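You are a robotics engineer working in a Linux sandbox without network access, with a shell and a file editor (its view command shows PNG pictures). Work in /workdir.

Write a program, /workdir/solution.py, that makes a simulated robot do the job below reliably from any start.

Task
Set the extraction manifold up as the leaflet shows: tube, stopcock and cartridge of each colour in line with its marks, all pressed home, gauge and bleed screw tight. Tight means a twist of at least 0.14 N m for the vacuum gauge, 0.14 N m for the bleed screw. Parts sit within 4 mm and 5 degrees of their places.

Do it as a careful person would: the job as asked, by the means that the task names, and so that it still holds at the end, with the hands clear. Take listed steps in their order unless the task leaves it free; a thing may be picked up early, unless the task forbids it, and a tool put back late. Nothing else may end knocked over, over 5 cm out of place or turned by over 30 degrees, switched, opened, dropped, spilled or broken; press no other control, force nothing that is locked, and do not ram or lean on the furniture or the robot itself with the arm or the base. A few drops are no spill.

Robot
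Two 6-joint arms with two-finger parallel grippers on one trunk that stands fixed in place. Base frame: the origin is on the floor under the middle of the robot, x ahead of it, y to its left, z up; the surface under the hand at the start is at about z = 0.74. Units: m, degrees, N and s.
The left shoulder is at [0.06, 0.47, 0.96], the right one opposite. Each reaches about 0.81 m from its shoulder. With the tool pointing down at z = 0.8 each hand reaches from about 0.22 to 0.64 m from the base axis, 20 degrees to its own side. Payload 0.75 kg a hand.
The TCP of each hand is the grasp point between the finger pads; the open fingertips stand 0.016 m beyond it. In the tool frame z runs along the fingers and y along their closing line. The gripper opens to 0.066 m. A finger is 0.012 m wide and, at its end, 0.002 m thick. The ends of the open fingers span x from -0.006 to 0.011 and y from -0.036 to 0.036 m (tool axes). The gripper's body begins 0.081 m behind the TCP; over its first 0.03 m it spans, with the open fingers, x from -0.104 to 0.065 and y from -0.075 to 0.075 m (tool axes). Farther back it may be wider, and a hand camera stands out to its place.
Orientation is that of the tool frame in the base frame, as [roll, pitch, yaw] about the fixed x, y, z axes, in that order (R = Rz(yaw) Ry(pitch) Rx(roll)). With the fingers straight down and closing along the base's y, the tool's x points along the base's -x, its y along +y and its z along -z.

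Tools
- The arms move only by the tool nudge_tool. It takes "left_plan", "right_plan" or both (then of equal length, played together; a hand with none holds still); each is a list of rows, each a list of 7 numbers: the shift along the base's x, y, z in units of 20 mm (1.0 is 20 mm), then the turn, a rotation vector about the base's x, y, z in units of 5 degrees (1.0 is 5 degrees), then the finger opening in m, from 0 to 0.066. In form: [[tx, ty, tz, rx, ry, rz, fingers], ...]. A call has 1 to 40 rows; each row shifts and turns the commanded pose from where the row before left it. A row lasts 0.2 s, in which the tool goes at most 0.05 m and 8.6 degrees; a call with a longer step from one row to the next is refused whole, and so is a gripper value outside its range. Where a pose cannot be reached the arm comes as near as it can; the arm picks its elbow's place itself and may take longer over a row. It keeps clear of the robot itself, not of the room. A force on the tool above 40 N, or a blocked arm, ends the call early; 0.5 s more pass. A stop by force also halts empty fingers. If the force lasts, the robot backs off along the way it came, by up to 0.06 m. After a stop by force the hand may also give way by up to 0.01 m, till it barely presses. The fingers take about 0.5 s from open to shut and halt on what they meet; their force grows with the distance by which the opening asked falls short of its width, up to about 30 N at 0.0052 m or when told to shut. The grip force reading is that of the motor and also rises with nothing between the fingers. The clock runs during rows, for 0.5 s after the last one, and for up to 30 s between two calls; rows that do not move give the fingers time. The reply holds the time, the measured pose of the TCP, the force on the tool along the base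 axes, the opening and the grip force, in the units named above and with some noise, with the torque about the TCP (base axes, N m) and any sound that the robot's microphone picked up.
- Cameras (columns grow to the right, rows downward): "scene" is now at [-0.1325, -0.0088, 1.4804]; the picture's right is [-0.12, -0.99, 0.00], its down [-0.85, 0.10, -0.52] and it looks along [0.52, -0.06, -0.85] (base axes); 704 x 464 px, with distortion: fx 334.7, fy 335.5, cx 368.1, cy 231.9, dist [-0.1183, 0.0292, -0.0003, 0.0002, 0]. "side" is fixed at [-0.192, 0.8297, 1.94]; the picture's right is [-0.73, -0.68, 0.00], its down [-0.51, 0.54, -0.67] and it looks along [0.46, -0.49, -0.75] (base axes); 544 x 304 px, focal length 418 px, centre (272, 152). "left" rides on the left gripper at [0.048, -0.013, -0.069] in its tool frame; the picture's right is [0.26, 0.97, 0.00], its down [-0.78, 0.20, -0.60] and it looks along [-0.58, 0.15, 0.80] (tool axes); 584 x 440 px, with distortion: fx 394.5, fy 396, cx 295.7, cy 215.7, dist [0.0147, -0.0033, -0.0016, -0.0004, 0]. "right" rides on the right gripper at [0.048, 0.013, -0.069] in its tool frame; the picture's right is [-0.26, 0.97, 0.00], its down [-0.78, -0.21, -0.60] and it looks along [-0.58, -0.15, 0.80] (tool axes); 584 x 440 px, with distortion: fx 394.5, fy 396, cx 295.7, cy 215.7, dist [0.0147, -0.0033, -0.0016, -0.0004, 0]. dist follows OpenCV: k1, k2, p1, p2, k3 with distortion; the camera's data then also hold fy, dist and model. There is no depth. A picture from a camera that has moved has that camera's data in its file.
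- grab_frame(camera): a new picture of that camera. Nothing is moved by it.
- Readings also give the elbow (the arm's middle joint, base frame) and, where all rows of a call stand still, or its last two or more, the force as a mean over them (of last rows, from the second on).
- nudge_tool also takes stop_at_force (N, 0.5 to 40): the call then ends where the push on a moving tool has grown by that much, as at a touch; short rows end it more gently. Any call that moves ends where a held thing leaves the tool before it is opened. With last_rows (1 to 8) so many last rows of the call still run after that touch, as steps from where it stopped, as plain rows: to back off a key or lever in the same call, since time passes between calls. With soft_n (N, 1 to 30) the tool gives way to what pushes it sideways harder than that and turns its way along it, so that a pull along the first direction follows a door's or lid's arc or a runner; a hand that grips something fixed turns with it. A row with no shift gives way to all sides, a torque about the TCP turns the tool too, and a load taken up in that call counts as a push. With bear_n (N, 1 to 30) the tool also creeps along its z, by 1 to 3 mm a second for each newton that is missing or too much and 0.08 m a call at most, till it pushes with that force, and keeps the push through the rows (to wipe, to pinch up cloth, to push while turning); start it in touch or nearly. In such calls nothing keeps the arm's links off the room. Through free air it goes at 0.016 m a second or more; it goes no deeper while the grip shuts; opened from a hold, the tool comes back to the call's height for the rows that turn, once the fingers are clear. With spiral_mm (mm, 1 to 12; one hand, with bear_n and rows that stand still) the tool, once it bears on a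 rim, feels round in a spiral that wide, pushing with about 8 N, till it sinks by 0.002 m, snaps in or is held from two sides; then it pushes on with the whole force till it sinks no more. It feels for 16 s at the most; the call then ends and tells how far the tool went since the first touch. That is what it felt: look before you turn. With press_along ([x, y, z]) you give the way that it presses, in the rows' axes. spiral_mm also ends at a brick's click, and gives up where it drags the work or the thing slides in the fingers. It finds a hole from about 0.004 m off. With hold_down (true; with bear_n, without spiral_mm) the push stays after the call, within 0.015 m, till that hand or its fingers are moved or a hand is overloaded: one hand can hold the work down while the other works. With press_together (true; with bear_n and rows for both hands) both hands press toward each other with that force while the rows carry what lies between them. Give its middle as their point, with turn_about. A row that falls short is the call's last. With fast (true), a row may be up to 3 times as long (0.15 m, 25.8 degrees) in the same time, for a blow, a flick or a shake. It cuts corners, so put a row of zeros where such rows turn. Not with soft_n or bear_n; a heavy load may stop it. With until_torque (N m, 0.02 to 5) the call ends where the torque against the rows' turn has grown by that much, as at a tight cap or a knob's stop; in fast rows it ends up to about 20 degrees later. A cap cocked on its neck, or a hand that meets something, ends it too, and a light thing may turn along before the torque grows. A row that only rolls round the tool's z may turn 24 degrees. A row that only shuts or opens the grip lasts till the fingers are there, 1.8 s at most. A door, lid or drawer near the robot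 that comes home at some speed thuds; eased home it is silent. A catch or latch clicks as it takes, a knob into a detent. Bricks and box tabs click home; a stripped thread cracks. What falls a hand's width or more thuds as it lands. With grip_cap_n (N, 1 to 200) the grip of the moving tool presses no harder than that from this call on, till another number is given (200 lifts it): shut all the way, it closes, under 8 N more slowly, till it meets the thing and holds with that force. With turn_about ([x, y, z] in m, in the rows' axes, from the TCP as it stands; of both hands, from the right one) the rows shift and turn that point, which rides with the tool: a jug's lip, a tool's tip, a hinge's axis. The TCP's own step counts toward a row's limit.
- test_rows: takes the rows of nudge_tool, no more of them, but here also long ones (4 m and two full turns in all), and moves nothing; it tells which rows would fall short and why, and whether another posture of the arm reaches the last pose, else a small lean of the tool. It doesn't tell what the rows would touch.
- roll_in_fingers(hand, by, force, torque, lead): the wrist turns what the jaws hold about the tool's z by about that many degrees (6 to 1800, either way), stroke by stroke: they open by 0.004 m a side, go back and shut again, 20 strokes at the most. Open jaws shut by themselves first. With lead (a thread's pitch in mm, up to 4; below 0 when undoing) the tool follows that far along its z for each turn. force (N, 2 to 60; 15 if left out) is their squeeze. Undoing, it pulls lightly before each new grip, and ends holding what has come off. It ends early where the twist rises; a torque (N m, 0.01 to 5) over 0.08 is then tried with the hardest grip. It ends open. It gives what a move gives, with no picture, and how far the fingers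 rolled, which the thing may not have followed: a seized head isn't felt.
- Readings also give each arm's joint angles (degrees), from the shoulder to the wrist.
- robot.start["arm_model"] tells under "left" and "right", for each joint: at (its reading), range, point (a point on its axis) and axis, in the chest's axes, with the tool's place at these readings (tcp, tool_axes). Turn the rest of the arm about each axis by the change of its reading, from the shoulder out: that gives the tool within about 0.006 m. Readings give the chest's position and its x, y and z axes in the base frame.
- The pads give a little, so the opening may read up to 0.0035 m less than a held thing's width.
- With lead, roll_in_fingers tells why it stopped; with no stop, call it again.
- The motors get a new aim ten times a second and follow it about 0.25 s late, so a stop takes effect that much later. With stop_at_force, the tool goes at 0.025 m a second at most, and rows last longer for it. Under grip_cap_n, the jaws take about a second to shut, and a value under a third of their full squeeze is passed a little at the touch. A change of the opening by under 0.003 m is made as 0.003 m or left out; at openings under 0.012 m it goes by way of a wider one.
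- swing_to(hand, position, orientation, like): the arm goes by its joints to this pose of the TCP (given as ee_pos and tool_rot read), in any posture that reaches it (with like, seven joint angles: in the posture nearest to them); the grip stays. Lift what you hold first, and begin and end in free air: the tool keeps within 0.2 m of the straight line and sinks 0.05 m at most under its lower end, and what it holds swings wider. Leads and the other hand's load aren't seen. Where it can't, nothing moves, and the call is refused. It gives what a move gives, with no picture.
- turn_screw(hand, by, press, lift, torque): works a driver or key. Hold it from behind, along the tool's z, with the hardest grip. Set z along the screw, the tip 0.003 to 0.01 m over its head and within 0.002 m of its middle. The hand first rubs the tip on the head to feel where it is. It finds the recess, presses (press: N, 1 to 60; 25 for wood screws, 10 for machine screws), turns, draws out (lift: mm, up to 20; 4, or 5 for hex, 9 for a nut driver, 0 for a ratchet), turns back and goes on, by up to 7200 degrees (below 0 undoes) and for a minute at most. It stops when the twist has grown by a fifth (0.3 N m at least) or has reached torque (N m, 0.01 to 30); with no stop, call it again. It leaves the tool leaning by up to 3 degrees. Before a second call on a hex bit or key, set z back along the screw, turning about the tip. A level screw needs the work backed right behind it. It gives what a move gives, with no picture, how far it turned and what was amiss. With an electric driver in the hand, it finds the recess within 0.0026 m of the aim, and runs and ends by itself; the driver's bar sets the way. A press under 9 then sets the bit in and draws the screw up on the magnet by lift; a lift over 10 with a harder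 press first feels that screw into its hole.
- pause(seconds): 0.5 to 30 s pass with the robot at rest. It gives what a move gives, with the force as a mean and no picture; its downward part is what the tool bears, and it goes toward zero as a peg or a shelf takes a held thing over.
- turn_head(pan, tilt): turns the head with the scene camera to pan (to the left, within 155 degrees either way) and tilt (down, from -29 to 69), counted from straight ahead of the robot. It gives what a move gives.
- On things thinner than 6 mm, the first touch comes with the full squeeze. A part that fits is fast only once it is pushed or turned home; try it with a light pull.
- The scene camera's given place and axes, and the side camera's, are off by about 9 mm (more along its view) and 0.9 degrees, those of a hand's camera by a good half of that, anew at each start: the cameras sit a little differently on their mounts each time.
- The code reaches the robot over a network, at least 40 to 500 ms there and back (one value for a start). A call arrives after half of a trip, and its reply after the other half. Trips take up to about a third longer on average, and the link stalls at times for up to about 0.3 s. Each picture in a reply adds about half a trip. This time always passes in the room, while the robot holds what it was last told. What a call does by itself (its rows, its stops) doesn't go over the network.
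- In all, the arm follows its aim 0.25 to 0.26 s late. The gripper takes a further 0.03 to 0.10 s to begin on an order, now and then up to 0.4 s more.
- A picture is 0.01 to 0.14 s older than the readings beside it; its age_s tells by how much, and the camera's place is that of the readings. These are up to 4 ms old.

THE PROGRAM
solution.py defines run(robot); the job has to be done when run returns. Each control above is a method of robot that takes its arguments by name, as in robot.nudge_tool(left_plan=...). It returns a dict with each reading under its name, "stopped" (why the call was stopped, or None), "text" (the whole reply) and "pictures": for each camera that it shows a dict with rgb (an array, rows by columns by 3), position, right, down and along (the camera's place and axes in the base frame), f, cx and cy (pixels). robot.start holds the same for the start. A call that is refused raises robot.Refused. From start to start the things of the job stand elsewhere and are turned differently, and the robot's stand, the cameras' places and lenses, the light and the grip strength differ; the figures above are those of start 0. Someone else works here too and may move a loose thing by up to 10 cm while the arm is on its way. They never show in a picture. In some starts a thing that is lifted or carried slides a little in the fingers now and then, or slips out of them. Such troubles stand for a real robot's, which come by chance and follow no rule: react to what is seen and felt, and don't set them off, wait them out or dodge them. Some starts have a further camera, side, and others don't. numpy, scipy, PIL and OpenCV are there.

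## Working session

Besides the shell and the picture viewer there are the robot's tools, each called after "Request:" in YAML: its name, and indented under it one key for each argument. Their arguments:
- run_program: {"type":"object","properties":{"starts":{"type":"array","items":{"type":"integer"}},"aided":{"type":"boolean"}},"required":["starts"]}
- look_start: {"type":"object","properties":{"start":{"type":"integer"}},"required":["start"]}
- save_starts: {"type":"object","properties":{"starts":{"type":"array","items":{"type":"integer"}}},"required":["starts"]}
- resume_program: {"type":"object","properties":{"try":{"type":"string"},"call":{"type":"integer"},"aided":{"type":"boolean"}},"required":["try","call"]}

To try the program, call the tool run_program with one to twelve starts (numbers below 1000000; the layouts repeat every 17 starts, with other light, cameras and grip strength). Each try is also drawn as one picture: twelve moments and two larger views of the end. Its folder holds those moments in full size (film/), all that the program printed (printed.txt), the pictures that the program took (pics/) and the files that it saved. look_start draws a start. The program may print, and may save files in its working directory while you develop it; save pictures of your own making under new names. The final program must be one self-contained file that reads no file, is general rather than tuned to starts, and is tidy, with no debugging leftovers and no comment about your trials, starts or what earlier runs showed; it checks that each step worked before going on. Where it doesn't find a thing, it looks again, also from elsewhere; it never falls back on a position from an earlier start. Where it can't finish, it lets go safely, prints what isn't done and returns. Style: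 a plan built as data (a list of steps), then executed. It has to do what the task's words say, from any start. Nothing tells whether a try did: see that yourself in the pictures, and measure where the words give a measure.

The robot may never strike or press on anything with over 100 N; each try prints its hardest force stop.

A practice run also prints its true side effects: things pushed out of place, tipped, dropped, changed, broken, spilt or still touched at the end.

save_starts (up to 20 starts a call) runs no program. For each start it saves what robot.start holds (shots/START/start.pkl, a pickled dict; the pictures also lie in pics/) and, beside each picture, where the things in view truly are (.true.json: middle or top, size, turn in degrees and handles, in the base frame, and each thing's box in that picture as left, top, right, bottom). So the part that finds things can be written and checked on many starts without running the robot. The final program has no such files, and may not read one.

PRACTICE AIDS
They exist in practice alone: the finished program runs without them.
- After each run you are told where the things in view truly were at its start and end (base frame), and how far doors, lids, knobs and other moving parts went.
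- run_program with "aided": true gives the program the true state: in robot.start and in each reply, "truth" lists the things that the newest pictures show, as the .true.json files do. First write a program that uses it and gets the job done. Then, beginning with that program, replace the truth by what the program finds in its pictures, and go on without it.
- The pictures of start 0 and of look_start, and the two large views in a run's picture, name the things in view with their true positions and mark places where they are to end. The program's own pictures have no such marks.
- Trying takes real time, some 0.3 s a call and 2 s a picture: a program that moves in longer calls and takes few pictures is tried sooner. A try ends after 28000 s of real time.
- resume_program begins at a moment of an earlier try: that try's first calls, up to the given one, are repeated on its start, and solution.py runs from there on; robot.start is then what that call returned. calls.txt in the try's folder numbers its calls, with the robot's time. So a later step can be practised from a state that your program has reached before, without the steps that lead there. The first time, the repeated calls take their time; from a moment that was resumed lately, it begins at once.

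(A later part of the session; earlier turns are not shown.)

```bash
cd /workdir/dev && cat p3_vision.py p6_bench.py
```

```text
# ----------------------------------------------------------------------------------------------
# Pictures, and fitting models to them
# ----------------------------------------------------------------------------------------------

def tones(colours):
    """Brightness, green against red and blue against green, as logarithms."""
    logs = np.log(np.maximum(colours, 0) + 0.08)
    return np.stack([np.log(np.maximum(colours.mean(-1), 0) + 0.08),
                     logs[..., 1] - logs[..., 0], logs[..., 2] - logs[..., 1]], -1)


def bench_colour(pixels):
    """The commonest warm, bright colour among the pixels."""
    pixels = pixels.reshape(-1, 3)
    level = pixels.mean(1)
    pixels = pixels[(level > 0.55 * np.percentile(level, 90)) & (pixels.max(1) < 252)] + 1
    casts = np.log(pixels[:, 1:] / pixels[:, :2])
    counts, reds, blues = np.histogram2d(*casts.T, bins=100, range=[(-0.6, 0.4)] * 2)
    counts = cv2.GaussianBlur(counts, (0, 0), 1.2)
    peaks = np.argwhere((counts == cv2.dilate(counts, np.ones((5, 5)))) & (counts > 0.25 * counts.max()))
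    red, blue = peaks[np.argmin(peaks.sum(1))]
    near = np.hypot(casts[:, 0] - reds[red] - 0.005, casts[:, 1] - blues[blue] - 0.005) < 0.03
    return np.median(pixels[near], 0)


class Picture:
    """A picture with its lens and the camera's pose; colours are multiples of the bench's."""

    def __init__(self, data, frame=None, bench=None):
        axes = np.column_stack([data["right"], data["down"], data["along"]])
        self.frame = pose(data["position"], Rotation.from_matrix(axes).as_matrix()) if frame is None else frame
        self.focal = np.array([data["f"], data.get("fy", data["f"])])
        self.centre = np.array([data["cx"], data["cy"]])
        self.distortion = np.array(data.get("dist", np.zeros(5)), float)
        rgb = np.asarray(data["rgb"], np.float32)
        self.size = np.array(rgb.shape[1::-1])
        small = cv2.blur(rgb, (3, 3))[::3, ::3].reshape(-1, 3)
        self.bench = bench_colour(small) if bench is None else bench
        ratios = small / self.bench
        bare = (np.abs(tones(ratios)[:, 1:]).max(1) < 0.035) & (ratios.mean(1) > 0.5)
        level = np.median(ratios[bare]) if bare.mean() > 0.04 else np.percentile(ratios.mean(1), 90) / 1.1
        self.colours = (rgb / (self.bench * level)).astype(np.float32)

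    @property
    def eye(self):
        return self.frame[:3, 3]

    def project(self, points):
        """Pixels of points; those behind or far beside the camera land far outside the picture."""
        seen = (points - self.eye) @ self.frame[:3, :3]
        depth = np.maximum(seen[..., 2], 1e-6)
        x, y = np.clip(seen[..., 0] / depth, -9, 9), np.clip(seen[..., 1] / depth, -9, 9)
        k1, k2, p1, p2, k3 = self.distortion
        square = np.minimum(x * x + y * y, 2.5)
        radial = 1 + square * (k1 + square * (k2 + square * k3))
        bent = np.stack([x * radial + 2 * p1 * x * y + p2 * (square + 2 * x * x),
                         y * radial + 2 * p2 * x * y + p1 * (square + 2 * y * y)], -1)
        return bent * self.focal + self.centre - 0.5

    def rays(self, pixels):
        lens = np.array([[self.focal[0], 0, self.centre[0]], [0, self.focal[1], self.centre[1]], [0, 0, 1]])
        flat = cv2.undistortPoints(np.asarray(pixels, float).reshape(-1, 1, 2) + 0.5, lens, self.distortion)
        return unit(np.column_stack([flat[:, 0], np.ones(len(flat))])) @ self.frame[:3, :3].T

    def shows(self, pixels, margin=0):
        return ((pixels > margin) & (pixels < self.size - 1 - margin)).all(-1)

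    def sample(self, pixels, image=None):
        pixels = pixels.astype(np.float32)
        return cv2.remap(self.colours if image is None else image, pixels[..., 0], pixels[..., 1],
                         cv2.INTER_LINEAR, borderMode=cv2.BORDER_REPLICATE)


class Matches:
    """The edges of a model that should show in a picture, and where they are found in it."""

    def __init__(self, picture, model, frame, others, search):
        self.picture = picture
        points, tangents, trust, glass = model.edges(apply(inverse(frame), picture.eye))
        placed = apply(frame, points)
        pixels = picture.project(placed)
        along = picture.project(placed + tangents @ frame[:3, :3].T * MM) - pixels
        scale = np.linalg.norm(along, axis=1)
        stride = np.ceil(4.0 / (scale * EDGE_SPACING / MM + 1e-6)).clip(1, 99).astype(int)
        index = np.flatnonzero(picture.shows(pixels, 5) & (np.arange(len(points)) % stride == 0))
        self.count = 0
        if len(index):
            index, sides = self._showing(index, placed, pixels, unit(along), glass, [(model, frame)] + others)
            self.count = len(index)
        self.index, self.points, self.trust = index, points[index], trust[index]
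        self.normals = unit(along[index]) @ np.array([[0.0, 1.0], [-1.0, 0.0]])
        self.pixels = pixels[index]
        self.shifts = self.steps = np.zeros((0, 2 * search + 1))
        if self.count:
            self.shifts, self.steps = self._search(sides, glass[index], search)

    def _showing(self, index, placed, pixels, along, glass, scene):
        """Keeps the edge points that are in sight and have a clear, lone step of colour."""
        picture = self.picture
        away = placed[index] - picture.eye
        reach = np.linalg.norm(away, axis=1)
        index = index[trace(scene, picture.eye, away / reach[:, None], reach)[1] > 0.4]
        if not len(index):
            return index, None
        normals = along[index] @ np.array([[0.0, 1.0], [-1.0, 0.0]])
        probes = pixels[index, None] + np.array([-2.2, -0.5, 0.5, 2.2])[:, None] * normals[:, None]
        sides = tones(trace(scene, picture.eye, picture.rays(probes))).reshape(-1, 4, 3)
        weights = np.array([1.0, 4.0, 3.0])
        step = np.linalg.norm((sides[:, 2] - sides[:, 1]) * weights, axis=1)
        clutter = sum(np.linalg.norm((sides[:, a] - sides[:, b]) * weights, axis=1) for a, b in ((0, 1), (2, 3)))
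        keep = (step > np.where(glass[index], 0.08, 0.12)) & (clutter < 0.4 * step)
        return index[keep], sides[keep, 1:3]

    def _search(self, sides, glass, search):
        """The steps of colour along each normal: where they lie, and how like the expected one they are."""
        offsets = np.arange(-search - 4, search + 5)
        along = self.normals @ np.array([[0.0, 1.0], [-1.0, 0.0]])
        line = self.pixels[:, None] + offsets[:, None] * self.normals[:, None]
        spread = np.where(glass, 2.0, 1.0)[:, None, None] * along[:, None]
        profile = np.mean([self.picture.sample(line + k * spread) for k in (-1.5, -0.5, 0.5, 1.5)], 0)
        profile = cv2.sepFilter2D(profile, -1, np.array([0.25, 0.5, 0.25]), np.ones(1))
        shades, expected = tones(profile), sides[:, 1] - sides[:, 0]
        tint = cv2.sepFilter2D(shades[..., 1], -1, np.array([-1.0, -1.0, 0, 1.0, 1.0]), np.ones(1))
        strength = np.where(glass[:, None], (tint * np.sign(expected[:, 1:2]))[:, 1:-1],
                            np.linalg.norm(profile[:, 2:] - profile[:, :-2], axis=2))[:, 2:-2]
        before, peak, after = strength[:, :-2], strength[:, 1:-1], strength[:, 2:]
        left, right = shades[:, 2:-6], shades[:, 6:-2]
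        size = np.linalg.norm(expected[:, 1:], axis=1, keepdims=True)
        grain = 0.02 * (np.exp(-sides[..., 0].min(1, keepdims=True)) - 0.8)
        slack = np.column_stack([0.22 + 0.4 * np.abs(expected[:, 0]),
                                 0.02 + 0.4 * size + grain, 0.03 + 0.4 * size + grain])
        cost = (((right - left - 0.85 * expected[:, None]) / slack[:, None]) ** 2).sum(2)
        for seen, side in ((left, sides[:, 0]), (right, sides[:, 1])):
            vivid = np.linalg.norm(side[:, 1:], axis=1, keepdims=True)
            slack = np.array([0.6, 0.05, 0.07]) + np.array([0, 0.45, 0.45]) * (vivid + 0.3 * size + 2 * grain)
            cost += np.minimum((((seen - side[:, None]) / slack[:, None]) ** 2).sum(2), 5)
        faint = np.where(glass, 0.03, 0.05)[:, None]
        quality = np.exp(-cost / 6) * np.maximum(peak, 0) ** 2 / (peak ** 2 + faint ** 2)
        quality *= (peak >= before) & (peak > after)
        within = (0.5 * (after - before) / np.maximum(2 * peak - before - after, 1e-6)).clip(-0.5, 0.5)
        return offsets[4:-4] + within, quality

    def predict(self, frame):
        """How many pixels each edge shifts along its normal if the model stands at frame."""
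        return ((self.picture.project(apply(frame, self.points)) - self.pixels) * self.normals).sum(1)


class Fit:
    """The pose of a model that best explains the edges in a picture with other things in it.

    The pose may leave the guess by about slack = (mm along x, y, z, degrees about x, y, z), about the
    pivot and in the room's axes or in given ones of the model. Edges are searched for within fewer and
    fewer pixels.
    """

    def __init__(self, picture, model, others, guess, slack, pivot=(0, 0, 0), searches=(24, 8, 4), axes=None):
        self.guess, self.pivot = guess, np.asarray(pivot, float)
        axes = guess[:3, :3].T if axes is None else axes
        root = np.kron(np.eye(2), axes) / np.r_[np.array(slack[:3]) * MM, np.radians(slack[3:])]
        self.stiffness = root @ root.T
        self.change = np.zeros(6)
        for search in searches:
            self.matches = Matches(picture, model, self.frame, others, search)
            if search > 6 and self.matches.steps.any():
                self._vote(search)
            for tolerance in np.geomspace(1.0 + search / 6, 0.7 + search / 16, 4):
                self._improve(tolerance)
        self._judge()

    def moved(self, change):
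        rotation = turn(change[3:])
        return self.guess @ pose(self.pivot + change[:3] - rotation @ self.pivot, rotation)

    @property
    def frame(self):
        return self.moved(self.change)

    def _linearise(self):
        shifts = self.matches.predict(self.frame)
        moved = [self.matches.predict(self.moved(self.change + 1e-6 * axis)) for axis in np.eye(6)]
        return shifts, (np.column_stack(moved) - shifts[:, None]) / 1e-6

    def _nearest(self, shifts, tolerance):
        """For each edge, how far the likeliest step lies from it, and how good that step is."""
        errors = shifts[:, None] - self.matches.shifts
        best = np.argmax(self.matches.steps / (1 + (errors / (2 * tolerance)) ** 2), 1)[:, None]
        return np.take_along_axis(errors, best, 1)[:, 0], np.take_along_axis(self.matches.steps, best, 1)[:, 0]

    def _vote(self, search):
        """Draws poses from handfuls of steps and takes the one that the most telling edges agree with."""
        slopes, steps, trust = self._linearise()[1], self.matches.steps, self.matches.trust
        spread = np.linalg.inv(slopes.T @ (slopes * trust[:, None]) / 4 + self.stiffness)
        say = np.sqrt(((slopes @ spread) * slopes).sum(1)) * trust
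        chances = (steps ** 2 * say[:, None]).ravel()
        drawn = np.random.default_rng(0).choice(chances.size, (1500, 8), p=chances / chances.sum())
        chosen, shifts = slopes[drawn // steps.shape[1]], self.matches.shifts.ravel()[drawn][..., None]
        across = chosen.transpose(0, 2, 1) / 2
        changes = np.linalg.solve(across @ chosen + self.stiffness,
                                  across @ shifts - (self.stiffness @ self.change)[:, None])[..., 0]
        changes[0] = 0
        width = 0.8 + search / 16
        near = cv2.GaussianBlur(steps, (0, 0), width, sigmaY=0.01, borderType=cv2.BORDER_CONSTANT) * 2.5 * width
        near = np.pad(np.minimum(near, steps.max(1, keepdims=True)), ((0, 0), (1, 1)))
        columns = np.rint(changes @ slopes.T).astype(int).clip(-search - 1, search + 1) + search + 1
        strain = (((self.change + changes) @ self.stiffness) * (self.change + changes)).sum(1)
        self.change = self.change + changes[np.argmax(near[np.arange(len(say)), columns] @ say / say.sum() - 0.004 * strain)]

    def _improve(self, tolerance):
        shifts, slopes = self._linearise()
        errors, quality = self._nearest(shifts, tolerance)
        weights = quality * self.matches.trust / (1 + (errors / tolerance) ** 2) ** 2 / (2 * tolerance) ** 2
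        self.information = slopes.T @ (slopes * weights[:, None]) + self.stiffness
        self.change = self.change - np.linalg.solve(
            self.information, slopes.T @ (weights * errors) + self.stiffness @ self.change)

    def _judge(self):
        """support is the share of the expected edges that are where the model puts them, weakest the
        same for the direction with the least of it, and doubt how far the pivot may be off."""
        shifts, slopes = self._linearise()
        errors, quality = self._nearest(shifts, 1.0)
        trust = self.matches.trust
        agreed = trust * (np.abs(errors) < 1.5) * (quality > 0.12)
        expected, found = [slopes.T @ (slopes * share[:, None]) / 20 + self.stiffness for share in (trust, agreed)]
        self.support = agreed.sum() / (trust.sum() + 5)
        self.weakest = min(np.linalg.eigvals(np.linalg.solve(expected, found)).real.min(), self.support)
        self.doubt = np.sqrt(np.trace(np.linalg.inv(self.information)[:3, :3]))


def ramp(values, start, end):
    return np.clip((values - start) / (end - start), 0, 1)


def kinds_in(picture):
    """For each kind of surface, how much each pixel looks like it (0 to 1)."""
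    shades = tones(cv2.GaussianBlur(picture.colours, (0, 0), 0.7))
    level, green, blue = np.exp(shades[..., 0]) - 0.08, shades[..., 1], shades[..., 2]
    neutral = tones(np.array(LOOKS["white"][:3]))[1:] / 2
    cast = shades[..., 1:] - neutral
    vivid = ramp(np.linalg.norm(cast, axis=2), 0.15, 0.45) * ramp(level, 0.16, 0.26)
    kinds = {}
    for name in COLOURS:
        kinds[name] = vivid * ramp(unit(cast) @ unit(tones(np.array(LOOKS[name][:3]))[1:] - neutral), 0.72, 0.9)
    kinds["vivid"] = np.max([kinds[name] for name in COLOURS], 0)
    kinds["dark"] = ramp(level, 0.7, 0.5) * (1 - vivid)
    kinds["white"] = ramp(blue, 0.04, 0.09) * ramp(level, 0.75, 0.95) * (1 - vivid)
    kinds["tinted"] = ramp(green, 0.012, 0.04) * ramp(level, 0.6, 0.75) * ramp(blue - green, 0.04, 0.01) * (1 - vivid)
    kinds["bench"] = ramp(green, 0.04, 0.02) * ramp(blue, 0.08, 0.04) * ramp(level, 0.55, 0.7) * (1 - vivid)
    return {name: image.astype(np.float32) for name, image in kinds.items()}


def search_bench(picture, kinds, probes, centre, reach, yaws, cell, wanted=3, base=BENCH):
    """The likeliest poses, with scores, of a thing that stands within reach = (x, y) of the centre.

    Probes are (x, y, z in mm, kind of surface, weight) in the thing's own axes.
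    """
    margin = int(np.ceil(max(np.hypot(p[0], p[1]) for p in probes) * MM / cell)) + 1
    counts = [int(r / cell) for r in reach]
    xs, ys = [c + np.arange(-n - margin, n + margin + 1) * cell for c, n in zip(centre, counts)]
    grid = np.stack(np.meshgrid(xs, ys, indexing="ij"), -1)
    layers = {}
    for height in {p[2] for p in probes}:
        pixels = picture.project(np.dstack([grid, np.full(grid.shape[:2], base + height * MM)]))
        for kind in {p[3] for p in probes if p[2] == height}:
            layers[height, kind] = picture.sample(pixels, kinds[kind]) * picture.shows(pixels)
    scores = np.zeros((len(yaws), 2 * counts[0] + 1, 2 * counts[1] + 1), np.float32)
    offsets = np.array([p[:3] for p in probes]) * MM
    for score, yaw in zip(scores, yaws):
        for (i, j, _), probe in zip(np.rint(apply(planar(0, 0, yaw), offsets) / cell).astype(int) + margin, probes):
            score += probe[4] * layers[probe[2], probe[3]][i:i + score.shape[0], j:j + score.shape[1]]
    scores /= sum(p[4] for p in probes if p[4] > 0)
    best = scores.max(0)
    found = []
    for _ in range(wanted):
        i, j = np.unravel_index(best.argmax(), best.shape)
        found.append((best[i, j], planar(xs[i + margin], ys[j + margin], yaws[scores[:, i, j].argmax()], base)))
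        cv2.circle(best, (int(j), int(i)), int(0.025 / cell), -9, -1)
    return found


def fingers(opening):
    """Both fingers in the tool's axes."""
    solids = []
    for side in (1, -1):
        inner = opening / MM / 2 - 0.1
        tip = [(x, side * (inner + y), 16) for x in (-1.5, 8.5) for y in (0, 1.7)]
        knee = [(x, side * (inner + y), -29) for x in (-17.6, 17.6) for y in (4.45, 21.3)]
        root = [(x, side * (inner + y), z) for x, z in ((-19, -29), (19, -27), (30, -37), (30, -60), (-28, -60))
                for y in (4, 26)]
        solids += [Hull(tip + knee, "finger"), Hull(root, "finger", 0)]
    return Model(solids)


# ----------------------------------------------------------------------------------------------
# The map of the bench
# ----------------------------------------------------------------------------------------------

MAP_CENTRE, MAP_REACH, MAP_CELL = np.array([0.5, 0.0]), np.array([0.4, 0.75]), 5 * MM


def silhouette(picture, thing, grow):
    """The pixels that a thing may cover."""
    pixels = picture.project(apply(thing.frame, thing.model.corners)).clip(-2000, 2000)
    mask = np.zeros(picture.colours.shape[:2], np.uint8)
    cv2.fillConvexPoly(mask, cv2.convexHull(np.rint(pixels).astype(np.int32)), 1)
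    return cv2.dilate(mask, np.ones((2 * grow + 1, 2 * grow + 1))) > 0


class Bench:
    """Where the things stand, and on which cells of the map there is ground for them."""

    def __init__(self, robot):
        self.robot = robot
        self.tank, self.carrier, self.lid, self.leaflet = make_tank(), make_carrier(), make_lid(), make_leaflet()
        self.racks, self.ground = [], None
        self.stray, self.last_seen = None, None

    @property
    def things(self):
        """All that is not in a hand."""
        things = [self.tank, self.carrier, self.lid, *self.racks, self.leaflet]
        return [t for t in things + [self.stray] * bool(self.stray and self.stray.holds) if t.frame is not None]

    def lose(self, thing, part, place):
        """Takes a thing, or else a part of it, off the map: it lies anyhow, near the place."""
        if part:
            thing.holds.pop(part, None)
            thing = make_stray(part)
        thing.frame, self.stray, self.last_seen = None, thing, place

    def take_in(self, frame):
        """Puts the stray on the map. It stays a stray only if it is a small part that is not in a hole of its own."""
        stray, sunk = self.stray, BENCH - lowest(self.stray.model, frame)
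        stray.frame, self.last_seen = lift(sunk * (sunk > -5 * MM)) @ frame, frame[:3, 3]
        if stray.holds:
            for thing, seat in self.holes():
                off = inverse(thing.frame @ seat) @ frame
                if np.linalg.norm(off[:3, 3]) < 8 * MM and lean_of(off) < 10:
                    part, = stray.holds
                    thing.holds[part], self.stray = seat_of(part, seat @ planar(0, 0, yaw_of(off))), None
            return
        self.stray = None
        if lean_of(frame) < 3 and frame[2, 3] < BENCH + 0.012:
            inside = stray is self.carrier and np.linalg.norm((frame - self.tank.frame)[:2, 3]) < 0.02
            stray.frame = planar(*frame[:2, 3], yaw_of(frame), BENCH + inside * STACKING["carrier"])
            if inside:
                self.tank.frame = planar(*frame[:2, 3], yaw_of(frame), BENCH)
                self.tank.carry(stray)

    def gaps(self, points, most):
        """How far each point is from the bench and from the things on it, up to some distance."""
        gaps = np.minimum(points[:, 2] - BENCH, most)
        for thing in self.things:
            local, corners = apply(inverse(thing.frame), points), thing.bulk.corners
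            near = ((local > corners.min(0) - most) & (local < corners.max(0) + most)).all(1)
            if near.any():
                gaps[near] = np.minimum(gaps[near], thing.bulk.gap(local[near]))
        return gaps

    def slots(self):
        """The free places for the stray part in its rack."""
        part, = self.stray.holds
        kind = "screw" if part in (GAUGE, BLEED) else part.kind
        rack = next(rack for rack in self.racks if rack.name.startswith(kind))
        seats = make_rack(kind).holds
        return [(rack, seat_at(*seat)) for other, seat in seats.items()
                if all(abs(held[0] - seat[0]) > 1 for held in rack.holds.values()) and (kind != "screw" or other == part)]

    def holes(self):
        """The places in which the stray part is as good as put away."""
        part, = self.stray.holds
        return self.slots() + [(self.carrier, seat_for(part))] * (part.kind == "tube")

    def well_inside(self, places):
        """Whether places are on the bench and some way from its edge."""
        cells = np.rint((places[..., :2] - MAP_CENTRE + MAP_REACH) / MAP_CELL).astype(int).clip(0, np.array(self.ground.shape) - 1)
        return cv2.erode(self.ground, np.ones((5, 5)), borderValue=0)[cells[..., 0], cells[..., 1]] > 0

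    def picture(self):
        return Picture(self.robot.grab_frame(camera="scene")["pictures"]["scene"])

    def survey(self):
        """Finds all things in the scene camera's picture; returns those that it doesn't find."""
        picture, self.racks = self.picture(), [make_rack(kind) for kind in RACKS]
        kinds = kinds_in(picture)
        bare, missing = kinds["bench"].copy(), []
        for group in ([self.lid], [self.tank], [self.carrier], list(self.racks), [self.leaflet]):
            while group:
                (score, frame), thing = max(((self._search(picture, kinds, t), t) for t in group), key=lambda f: f[0][0])
                group.remove(thing)
                thing.frame = frame
                if score < 0.3:
                    missing.append(thing)
                elif thing is not self.leaflet:
                    bare[silhouette(picture, thing, 3)] = 1
                    for image in kinds.values():
                        image[silhouette(picture, thing, 0)] = 0
        xs, ys = [np.arange(c - r, c + r, MAP_CELL) for c, r in zip(MAP_CENTRE, MAP_REACH)]
        pixels = picture.project(np.stack(np.meshgrid(xs, ys, [BENCH], indexing="ij"), -1)[:, :, 0])
        ground = ((picture.sample(pixels, bare) > 0.5) & picture.shows(pixels)).astype(np.uint8)
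        self.ground = cv2.erode(cv2.medianBlur(ground, 3), np.ones((5, 5)))
        return missing

    def locate(self, thing):
        """Looks round the place of a thing with the scene camera, and follows it on the map if it has moved."""
        picture = self.picture()
        kinds = kinds_in(picture)
        for other in self.things:
            if other not in thing.stack + [self.leaflet, self.tank]:
                for image in kinds.values():
                    image[silhouette(picture, other, 0)] = 0
        score, frame = search_bench(picture, kinds, thing.probes, thing.frame[:2, 3], (0.14, 0.14),
                                    yaw_of(thing.frame) + np.arange(-40, 41, 2), 3 * MM, 1, thing.frame[2, 3])[0]
        log('LOCATE', thing.name, score, fmt(frame))  #D
        if score > 0.3 and np.linalg.norm(apply(frame, thing.outline()) - apply(thing.frame, thing.outline()), axis=1).max() > 0.025:
            thing.move_to(frame)

    def _search(self, picture, kinds, thing):
        if thing is self.leaflet:
            return search_bench(picture, kinds, thing.probes, (0.8, 0), (0.2, 0.4), np.arange(-120, -59, 3), 6 * MM, 1)[0]
        yaws = np.arange(0, 360, 4) if thing in (self.lid, self.carrier) else np.arange(-180, 0, 4)
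        score, frame = search_bench(picture, kinds, thing.probes, (0.48, 0), (0.3, 0.58), yaws, 4 * MM, 1)[0]
        return search_bench(picture, kinds, thing.probes, frame[:2, 3], (0.01, 0.01),
                            yaw_of(frame) + np.arange(-5, 6), 1.5 * MM, 1)[0]
```

```bash
cd /workdir/dev && cat p5_arm.py p7_hand.py
```

```text
# ----------------------------------------------------------------------------------------------
# The arms
# ----------------------------------------------------------------------------------------------

WIDEST = 0.066
# Its weight lets each joint sag below its command, and friction leaves it some play about that.
SAG = np.radians([0.0, -0.9, -0.5, 0.0, 0.1, 0.0])
PLAY = np.radians([0.14, 1.2, 0.25, 0.17, 0.3, 0.15])
SAG_DOUBT = np.radians([0.08, 0.4, 0.3, 0.3, 0.3, 0.1])
STIFFNESS = np.degrees([3.3, 3.3, 4.9, 2.0, 2.0, 2.0])
# How much the end of a move scatters, and how far off the command may be after a call led by force.
SCATTER = np.r_[[0.7 * MM] * 3, np.radians([0.14] * 3)]
AIM_DOUBT = np.r_[[8 * MM] * 3, np.radians([1.0] * 3)]


def spin(axis, angle):
    return turn(np.eye(3)[axis] * angle)


def heading_of(tool):
    return np.degrees(np.arctan2(-tool[0, 1], tool[1, 1]))


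class Linkage:
    """The geometry of an arm: waist, shoulder, elbow and a spherical wrist."""

    def __init__(self, start, side):
        model = start["arm_model"][side]
        points = np.array(model["point"])
        self.shoulder = np.array(start["chest position"]) + points[1]
        self.upper, self.fore, self.hand = np.linalg.norm(
            np.diff([points[1], points[3], points[5], model["tcp"]], axis=0), axis=1)
        self.crank = np.arccos((points[3] - points[1])[2] / self.upper) * np.sign(
            np.cross(UP, points[3] - points[1]) @ model["axis"][1]) - np.radians(model["at"][1])
        self.limits = np.radians(np.delete(model["range"], 2, 0))

    def tool(self, joints):
        waist = spin(2, joints[0])
        upper, fore = waist @ spin(1, joints[1] + self.crank), waist @ spin(1, joints[1] + joints[2])
        rotation = fore @ spin(2, joints[3]) @ spin(1, joints[4]) @ spin(2, joints[5])
        return pose(self.shoulder + self.upper * upper[:, 2] + self.fore * fore[:, 2] + self.hand * rotation[:, 2],
                    rotation)

    def stretch(self, tools):
        """The wrist's distance from the shoulder, as a share of the most there can be."""
        wrists = tools[..., :3, 3] - self.hand * tools[..., :3, 2]
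        return np.linalg.norm(wrists - self.shoulder, axis=-1) / (self.upper + self.fore)

    def radius(self, tool):
        """The wrist's distance from the waist's axis."""
        return np.linalg.norm((tool[:3, 3] - self.hand * tool[:3, 2] - self.shoulder)[:2])

    def joints(self, tool):
        x, y, z = tool[:3, 3] - self.hand * tool[:3, 2] - self.shoulder
        distance = min(np.sqrt(x * x + y * y + z * z), 0.998 * (self.upper + self.fore))
        slope = np.arctan2(np.hypot(x, y), z)
        upper = slope - np.arccos((distance ** 2 + self.upper ** 2 - self.fore ** 2) / (2 * distance * self.upper))
        fore = slope + np.arccos((distance ** 2 + self.fore ** 2 - self.upper ** 2) / (2 * distance * self.fore))
        waist = np.arctan2(y, x)
        wrist = (spin(2, waist) @ spin(1, fore)).T @ tool[:3, :3]
        return np.array([waist, upper - self.crank, fore - upper + self.crank, np.arctan2(wrist[1, 2], wrist[0, 2]),
                         np.arccos(np.clip(wrist[2, 2], -1, 1)), np.arctan2(wrist[2, 1], -wrist[2, 0])])

    def jacobian(self, joints):
        base = self.tool(joints)
        moved = [self.tool(joints + 1e-5 * axis) for axis in np.eye(6)]
        return np.array([np.r_[m[:3, 3] - base[:3, 3], turn_vector(m[:3, :3] @ base[:3, :3].T)] for m in moved]).T / 1e-5

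    def between(self, start, end, step):
        """Poses from start to end, turning the way round that the wrist allows."""
        rolled = self.joints(end) - self.joints(start)
        swing = np.degrees(rolled[0] - rolled[5])
        swing = np.radians(swing + wrap(heading_of(end) - heading_of(start) - swing))
        rest = turn_vector(spin(2, -swing) @ end[:3, :3] @ start[:3, :3].T)
        shift = end[:3, 3] - start[:3, 3]
        count = int(max(np.linalg.norm(shift), 0.27 * np.hypot(swing, np.linalg.norm(rest))) / step) + 1
        return [pose(start[:3, 3] + t * shift, spin(2, t * swing) @ turn(t * rest) @ start[:3, :3])
                for t in np.arange(1, count + 1) / count]


class Arm:
    """Moves one arm to poses. Its joints stand off their readings by offsets, and its shoulder off its
    given place by a shift. A Kalman filter follows the sag and the play of the joints, and the error in
    what it takes the standing command to be."""

    def __init__(self, robot, side):
        self.robot, self.side = robot, side
        self.linkage = Linkage(robot.start, side)
        self.offsets, self.shift, self.snapped = np.zeros(6), np.zeros(3), False
        self.drags = []
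        self.note(robot.start)
        self.opening, self.sag, self.play = WIDEST, SAG, PLAY
        self.doubt = np.diag(np.r_[SAG_DOUBT, 0.3 * PLAY, np.zeros(6)] ** 2)
        self.forget_aim()

    def note(self, reply):
        rotation = Rotation.from_euler("xyz", reply[self.side + "_tool_rot"], degrees=True).as_matrix()
        self.joints = self.linkage.joints(pose(reply[self.side + "_ee_pos"] + self.shift, rotation)) + self.offsets
        self.tool = self.linkage.tool(self.joints)
        self.width, self.reply = reply[self.side + "_grip_width"], reply
        self.listen(reply)
        return reply

    def listen(self, reply):
        self.snapped = self.snapped or "snap" in reply.get("text", "")

    def correct(self, offsets, shift):
        self.sag = self.sag - (offsets - self.offsets)
        self.linkage.shoulder = self.linkage.shoulder + shift - self.shift
        self.aim = pose(shift - self.shift) @ self.aim
        self.offsets, self.shift = offsets, shift
        self.note(self.reply)

    def forget_aim(self):
        """For when the robot has moved its command by itself."""
        self.aim = self.linkage.tool(self.joints + self.sag)
        self.doubt[12:], self.doubt[:, 12:] = 0, 0
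        self.doubt[12:, 12:] = np.diag(AIM_DOUBT ** 2)

    def send(self, aims, **options):
        """Commands one pose after the other; returns why the robot stopped, if it did."""
        rows = []
        for aim in aims:
            shift, swing = aim[:3, 3] - self.aim[:3, 3], turn_vector(aim[:3, :3] @ self.aim[:3, :3].T)
            parts = int(max(np.linalg.norm(shift) / 0.048, np.degrees(np.linalg.norm(swing)) / 8.3)) + 1
            rows += [[*map(float, np.r_[shift / 0.02, np.degrees(swing) / 5] / parts), self.opening]] * parts
            self.aim = aim
        for first in range(0, len(rows), 40):
            reply = self.note(self.robot.nudge_tool(**{self.side + "_plan": rows[first:first + 40]}, **options))
            if reply["stopped"]:
                self.forget_aim()
                return reply["stopped"]
        return None

    def glide(self, *targets, step=25 * MM, free=True, **options):
        """Goes through the targets on straight lines. In free air the miss at the end is learnt from."""
        path = [self.tool]
        for target in targets:
            path += self.linkage.between(path[-1], target, step)
        began, last, way, aims = self.joints, self.joints, np.zeros(6), []
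        for joints in map(self.linkage.joints, path[1:]):
            moving = np.abs(joints - last) > np.radians(0.06)
            way = np.where(moving, np.sign(joints - last), way)
            if not aims:
                aims.append(self.linkage.tool(last + self.sag + 0.8 * way * self.play))
            last = np.where(moving, joints, last)
            aims.append(self.linkage.tool(last + self.sag + way * self.play))
        stopped = self.send(aims + aims[-1:], **options)
        change = min(np.abs(self.joints - began).max() / np.radians(40), 1)
        self.doubt[:12, :12] += np.diag(np.r_[SAG_DOUBT, 0.2 * PLAY] ** 2) * (change ** 2 + 0.003)
        self.drags += [self.support] * free
        if free and not stopped and not self.resting:
            moved = self.joints - began
            self._learn(np.where(way, way, np.sign(moved) * (np.abs(moved) > np.radians(0.2))))
        return stopped

    @property
    def support(self):
        return self.reply[self.side + "_contact_force"][2]

    @property
    def resting(self):
        """Whether more than the friction of its joints holds the hand up."""
        return self.support > 5 + max(5, np.percentile(self.drags, 80))

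    def _learn(self, way):
        """A joint that has just moved stands at one end of its play."""
        known, to_joints = way != 0, np.linalg.inv(self.linkage.jacobian(self.joints))
        slopes = np.hstack([np.eye(6), np.diag(way), -to_joints])[known]
        surprise = (self.linkage.joints(self.aim) - self.joints - self.sag - way * self.play)[known]
        noise = (to_joints * SCATTER ** 2) @ to_joints.T + np.eye(6) * np.radians(0.07) ** 2
        gain = self.doubt @ slopes.T @ np.linalg.inv(slopes @ self.doubt @ slopes.T + noise[np.ix_(known, known)])
        sag, play, shift, swing = np.split(gain @ surprise, [6, 12, 15])
        self.doubt = self.doubt - gain @ slopes @ self.doubt
        self.sag, self.play = self.sag + sag, np.clip(self.play + play, 0.2 * PLAY, 3 * PLAY)
        self.aim = pose(self.aim[:3, 3] + shift, turn(swing) @ self.aim[:3, :3])

    def miss(self, target, point=(0, 0, 0)):
        """How far a point of the tool is from where the target puts it; height counts half, and a
        degree as a millimetre."""
        swing = np.degrees(np.linalg.norm(turn_vector(target[:3, :3] @ self.tool[:3, :3].T)))
        return max(np.linalg.norm((apply(target, point) - apply(self.tool, point)) * (1, 1, 0.5)), swing * MM)

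    def go(self, *targets, within=2 * MM, step=25 * MM, point=(0, 0, 0)):
        """Glides through the targets and corrects until the last one is met."""
        for attempt in range(6):
            if attempt and (self.resting or self.miss(targets[-1], point) < within):
                break
            stopped = self.glide(*(targets[-1:] if attempt else targets), step=step)
            if stopped:
                raise Trouble(f"the {self.side} arm was stopped: {stopped}")

    def grip(self, opening, **options):
        self.opening = float(np.clip(opening, 0, WIDEST))
        self.send([self.aim], **options)

    def flex(self, force):
        """How far the joints give when the tool pushes straight down with a force."""
        return -force * self.linkage.jacobian(self.joints)[2] / STIFFNESS

    def push(self, tool, force):
        """Moves a little way to a pose and leans down there with a force, the shoulder leading."""
        joints = self.linkage.joints(tool)
        way = np.sign(joints - self.joints) * (np.abs(joints - self.joints) > np.radians(0.1))
        way[1] = 1
        self.send([self.linkage.tool(joints + self.sag + way * self.play + self.flex(share * force))
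                   for share in (0, 0, 0.35, 0.7, 1, 1)])

    def ease(self):
        self.send([self.linkage.tool(self.joints + self.sag - 0.3 * self.play * np.eye(6)[1])] * 2)

    def roll(self, angles, force=0.0, **options):
        """Rolls the wrist clockwise through the angles; returns whether it was stopped, and the twist it feels."""
        joints = self.linkage.joints(self.aim) + self.flex(force)
        stopped = self.send([self.linkage.tool(joints + np.eye(6)[5] * np.radians(a)) for a in angles], **options)
        return stopped, -np.dot(self.reply[self.side + "_torque"], self.tool[:3, 2])
# ----------------------------------------------------------------------------------------------
# The hands: arms that see
# ----------------------------------------------------------------------------------------------

STRETCH, MOVED = 0.975, 15 * MM
PAD = np.array([2, 0, 6]) * MM
# Slack of a fit (mm, degrees) and its searches (pixels): before the arm's errors are known, at the first
# look after a long way, and at a look soon after another.
ROUGH_LOOK = {"slack": (12, 12, 6, 2, 2, 4), "searches": (48, 16, 6, 4)}
FIRST_LOOK = {"slack": (8, 8, 2, 0.5, 0.5, 3), "searches": (32, 10, 6, 4)}
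NEXT_LOOK = {"slack": (1.5, 1.5, 1.2, 0.3, 0.3, 0.5), "searches": (14, 6, 4)}
Load = namedtuple("Load", "model grip taken")


@lru_cache
def hand_points(opening):
    """Points all over the fingers and the front of the gripper, in the tool's axes."""
    points = []
    for z in np.arange(16, -61, -5.0):
        half, thick = min(5 + 0.28 * (16 - z), 17.6) + 10 * (z < -32), min(1.7 + 0.436 * (16 - z), 26)
        middle = max(3.5 - 0.078 * (16 - z), 0)
        points += [(middle + x, side * (opening / MM / 2 + y), z)
                   for side in (1, -1) for x in (-half, 0, half) for y in (0.1 * (16 - z), thick)]
    rail = [(x, z) for x in (-22, 0, 22) for z in (-75, -100)]
    camera = (35, -78), (48, -70), (61, -71), (68, -87)
    housing = (-40, -87), (-60, -92), (-80, -95), (-105, -97), (-120, -120)
    for profile, half in ((rail, 77), (camera, 32), (housing, 28), (((-42, -145), (42, -145)), 42)):
        points += [(x, y, z) for x, z in profile for y in np.linspace(-half, half, half // 6)]
    return np.array(points) * MM


def stretch_cost(stretch):
    return sum(weight * np.maximum(excess, 0) ** 2
               for weight, excess in ((30, stretch - 0.9), (300, stretch - 0.945), (10, 0.42 - stretch)))


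def sound(fit):
    """Whether a fit is borne out all round, or else mostly, with the thing just where it was expected."""
    if fit.support > 0.6 and np.linalg.norm(fit.change[:3]) < (6 if fit.support > 0.75 else 2) * MM:
        return fit.weakest > 0.1 and fit.doubt < 3 * MM
    return fit.support > 0.45 and fit.weakest > 0.25 and fit.doubt < 2.5 * MM


class Hand(Arm):
    """An arm with a camera, which keeps the map up to date."""

    def __init__(self, robot, side, bench):
        super().__init__(robot, side)
        self.bench = bench
        self.load = None
        self.mount, self.bench_colour, self.mount_support = None, None, 0.0
        self.calibrate(robot.start["pictures"][side])

    def calibrate(self, data):
        """Learns from a picture of the open fingers how the camera really sits on the hand."""
        picture = Picture(data)
        picture.frame = inverse(self.tool) @ picture.frame
        fit = Fit(picture, fingers(WIDEST), [], np.eye(4), (8, 8, 8, 0.7, 0.7, 0.7), searches=(64, 24, 8, 4))
        if fit.support >= self.mount_support:
            self.mount, self.bench_colour = inverse(fit.frame) @ picture.frame, picture.bench
            self.mount_support = fit.support

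    def stretch(self, targets):
        return self.linkage.stretch(np.asarray(targets))

    def distance(self, frame):
        return np.linalg.norm(frame[:3, 3] - self.linkage.shoulder)

    def bearing(self, place):
        """The heading from the shoulder to a place."""
        x, y = place[:2] - self.linkage.shoulder[:2]
        return np.degrees(np.arctan2(y, x))

    # Seeing

    def grab(self):
        reply = self.robot.grab_frame(camera=self.side)
        self.listen(reply)
        return reply["pictures"][self.side]

    def picture(self):
        return Picture(self.grab(), self.tool @ self.mount, self.bench_colour)

    def scene(self, without):
        """What the camera may see besides one model."""
        scene = [(fingers(self.width), self.tool)]
        scene += [(t.model, t.frame) for t in self.bench.things if np.linalg.norm((t.frame - self.tool)[:3, 3]) < 0.55]
        if self.load:
            scene.append((self.load.model, self.tool @ self.load.grip))
        return [(model, frame) for model, frame in scene if model is not without]

    def find(self, picture, thing, focus=(0, 0, 0), manner=FIRST_LOOK, others=()):
        """The fit of a thing at its place on the map or else some way from it, if there is a sound one."""
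        others = self.scene(thing.model) + list(others)
        fit = Fit(picture, thing.model, others, thing.frame, pivot=focus, **manner)
        if not sound(fit):
            guesses = search_bench(picture, kinds_in(picture), thing.probes, thing.frame[:2, 3], (0.12, 0.12),
                                   yaw_of(thing.frame) + np.arange(-30, 31, 3), 3 * MM, base=thing.frame[2, 3])
            fits = [Fit(picture, thing.model, others, guess, pivot=focus, **dict(manner, searches=FIRST_LOOK["searches"]))
                    for _, guess in guesses]
            fit = max(fits, key=lambda f: sound(f) * f.support)
        return fit if sound(fit) else None

    def settle(self, thing, seen, focus=(0, 0, 0)):
        """Moves a thing on the map to where it is seen, and tells how far that is. Its height is known,
        and corrects the hand's."""
        was, now, swing = apply(thing.frame, focus), apply(seen, focus), yaw_of(seen @ inverse(thing.frame))
        self.correct(self.offsets, self.shift + UP * (was - now)[2])
        thing.move_to(planar(*now[:2], swing, was[2]) @ pose(-was) @ thing.frame)
        return np.linalg.norm((now - was)[:2]) + 0.1 * abs(np.radians(swing))

    def glance(self, thing, focus):
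        """Follows the load in the hand, and a thing if it shows well where the map has it. Returns the fit."""
        picture = self.picture()
        if self.load:
            self.regard_load(picture)
        fit = Fit(picture, thing.model, self.scene(thing.model), thing.frame, pivot=focus, **NEXT_LOOK)
        if sound(fit):
            self.settle(thing, fit.frame, focus)
            picture.frame = self.tool @ self.mount
        return fit

    def look(self, thing, focus=(0, 0, 0), first=False):
        """Places the thing anew on the map, and the load in the hand, from one picture."""
        if first:
            picture = self.picture()
            if self.load:
                self.regard_load(picture)
        else:
            fit = self.glance(thing, focus)
            if sound(fit) or fit.matches.count < 100:
                return
            picture = fit.matches.picture
        fit = self.find(picture, thing, focus)
        if not fit:
            raise Lost(thing)
        if self.settle(thing, fit.frame, focus) > MOVED:
            raise Moved(f"the {thing.name} has moved")

    def regard_load(self, picture):
        """Sees how the load sits now; it can slide and turn in the plane of the pads, and roll between them."""
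        model, grip, taken = self.load
        pads, axes = apply(inverse(taken), PAD), planar(0, 0, heading_of(inverse(taken)))[:3, :3]
        fits = []
        for slack, searches in (((2, 1.2, 2, 1.2, 3, 6), (16, 6, 4)), ((5, 1.2, 8, 1.2, 10, 10), (56, 16, 6, 4))):
            fits.append(Fit(picture, model, self.scene(model), self.tool @ taken, slack, pads, searches, axes))
            if fits[-1].weakest > 0.4:
                break
        fit = fits[-1] if fits[-1].support > fits[0].support + 0.1 else fits[0]
        if fit.support > 0.35:
            was = grip  #D
            grip = inverse(self.tool) @ fit.frame
            if np.linalg.norm((apply(grip, pads) - apply(was, pads))) > 2.5 * MM or lean_of(inverse(was) @ grip) > 3.5: log('SLIDE', _who(), fmt(inverse(was @ pose(pads)) @ grip @ pose(pads)), 's%.2f' % fit.support)  #D
            self.load = Load(model, grip, taken if fit is fits[0] else grip)
        return fit

    def view(self, place, heading, tilt, distance):
        """A pose from which the place shows just beyond the gap between the fingertips."""
        ray = unit(np.array([20, 0, 16]) * MM - self.mount[:3, 3])
        return self.within_reach(tool_pose(place, heading, tilt) @ pose(-self.mount[:3, 3] - distance * ray))

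    # Moving

    def within_reach(self, target):
        """The target, drawn toward the shoulder as far as need be."""
        while self.stretch(target) > STRETCH:
            target = pose(unit((self.linkage.shoulder - target[:3, 3]) * (1, 1, 0)) * 5 * MM) @ target
        return target

    def strain(self, target):
        """What it costs the arm to be at the target; infinite if it cannot."""
        joints, stretch = self.linkage.joints(target), self.stretch(target)
        low, high = self.linkage.limits.T
        spare = min(*(joints - low), *(high - joints), joints[4] - np.radians(2))
        if stretch > STRETCH + 0.01 or spare < np.radians(8) or self.linkage.radius(target) < 0.08:
            return np.inf
        return stretch_cost(stretch) + 0.03 * joints[5] ** 2 + 0.3 * ramp(np.degrees(joints[4]), 28, 10) ** 2

    def clearance(self, tools, points):
        """How near the points, given in the tool's axes, come to the bench or to a thing on it, up to 45 mm."""
        return self.bench.gaps(np.vstack([apply(tool, points) for tool in tools]), 45 * MM).min()

    @property
    def points(self):
        """Points all over the hand and its load."""
        carried = [apply(self.load.grip, self.load.model.edges(UP)[0][::4])] if self.load else []
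        return np.vstack([hand_points(self.opening), *carried])

    def vantage(self, hover, place):
        """The camera looks forward past the fingertips, so it sees a place below from some way back.
        Returns such a pose, and one over the hover pose that it can go straight on to."""
        points, backward = self.points, apply(planar(0, 0, heading_of(hover)), (-1, 0, 0))
        for height in np.arange(0, 0.09, 0.01):
            over = lift(height) @ hover
            for back in np.arange(0.01, 0.13, 0.01):
                view = pose(back * backward) @ over
                x, _, z = apply(inverse(view), place) - self.mount[:3, 3]
                if -x > 0.42 * z:
                    break
            if self.clearance(self.linkage.between(over, view, 10 * MM), points) > 8 * MM:
                break
        return self.within_reach(view), self.within_reach(over)

    def travel(self, target, within=4 * MM):
        """Goes to the target, rising as far as it takes to pass over everything on the way."""
        start, points = self.tool, self.points
        lowest = max(start[2, 3], target[2, 3])
        for height in np.arange(lowest, max(BENCH + 0.4, lowest + MM), 0.015):
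            first, last = [lift(height - end[2, 3]) @ end for end in (start, target)]
            route = [self.within_reach(p) for p in [first] + self.linkage.between(first, last, 20 * MM)]
            if self.clearance(route, points) > 18 * MM:
                break
        self.go(*route, target, within=within, step=40 * MM)

    @property
    def parking(self):
        x, y, _ = self.linkage.shoulder
        return tool_pose((x + 0.24, y, BENCH + 0.29), 0)

    @property
    def parked(self):
        return self.miss(self.parking) < 30 * MM

    def park(self):
        if not self.parked:
            self.travel(self.parking, within=25 * MM)
```

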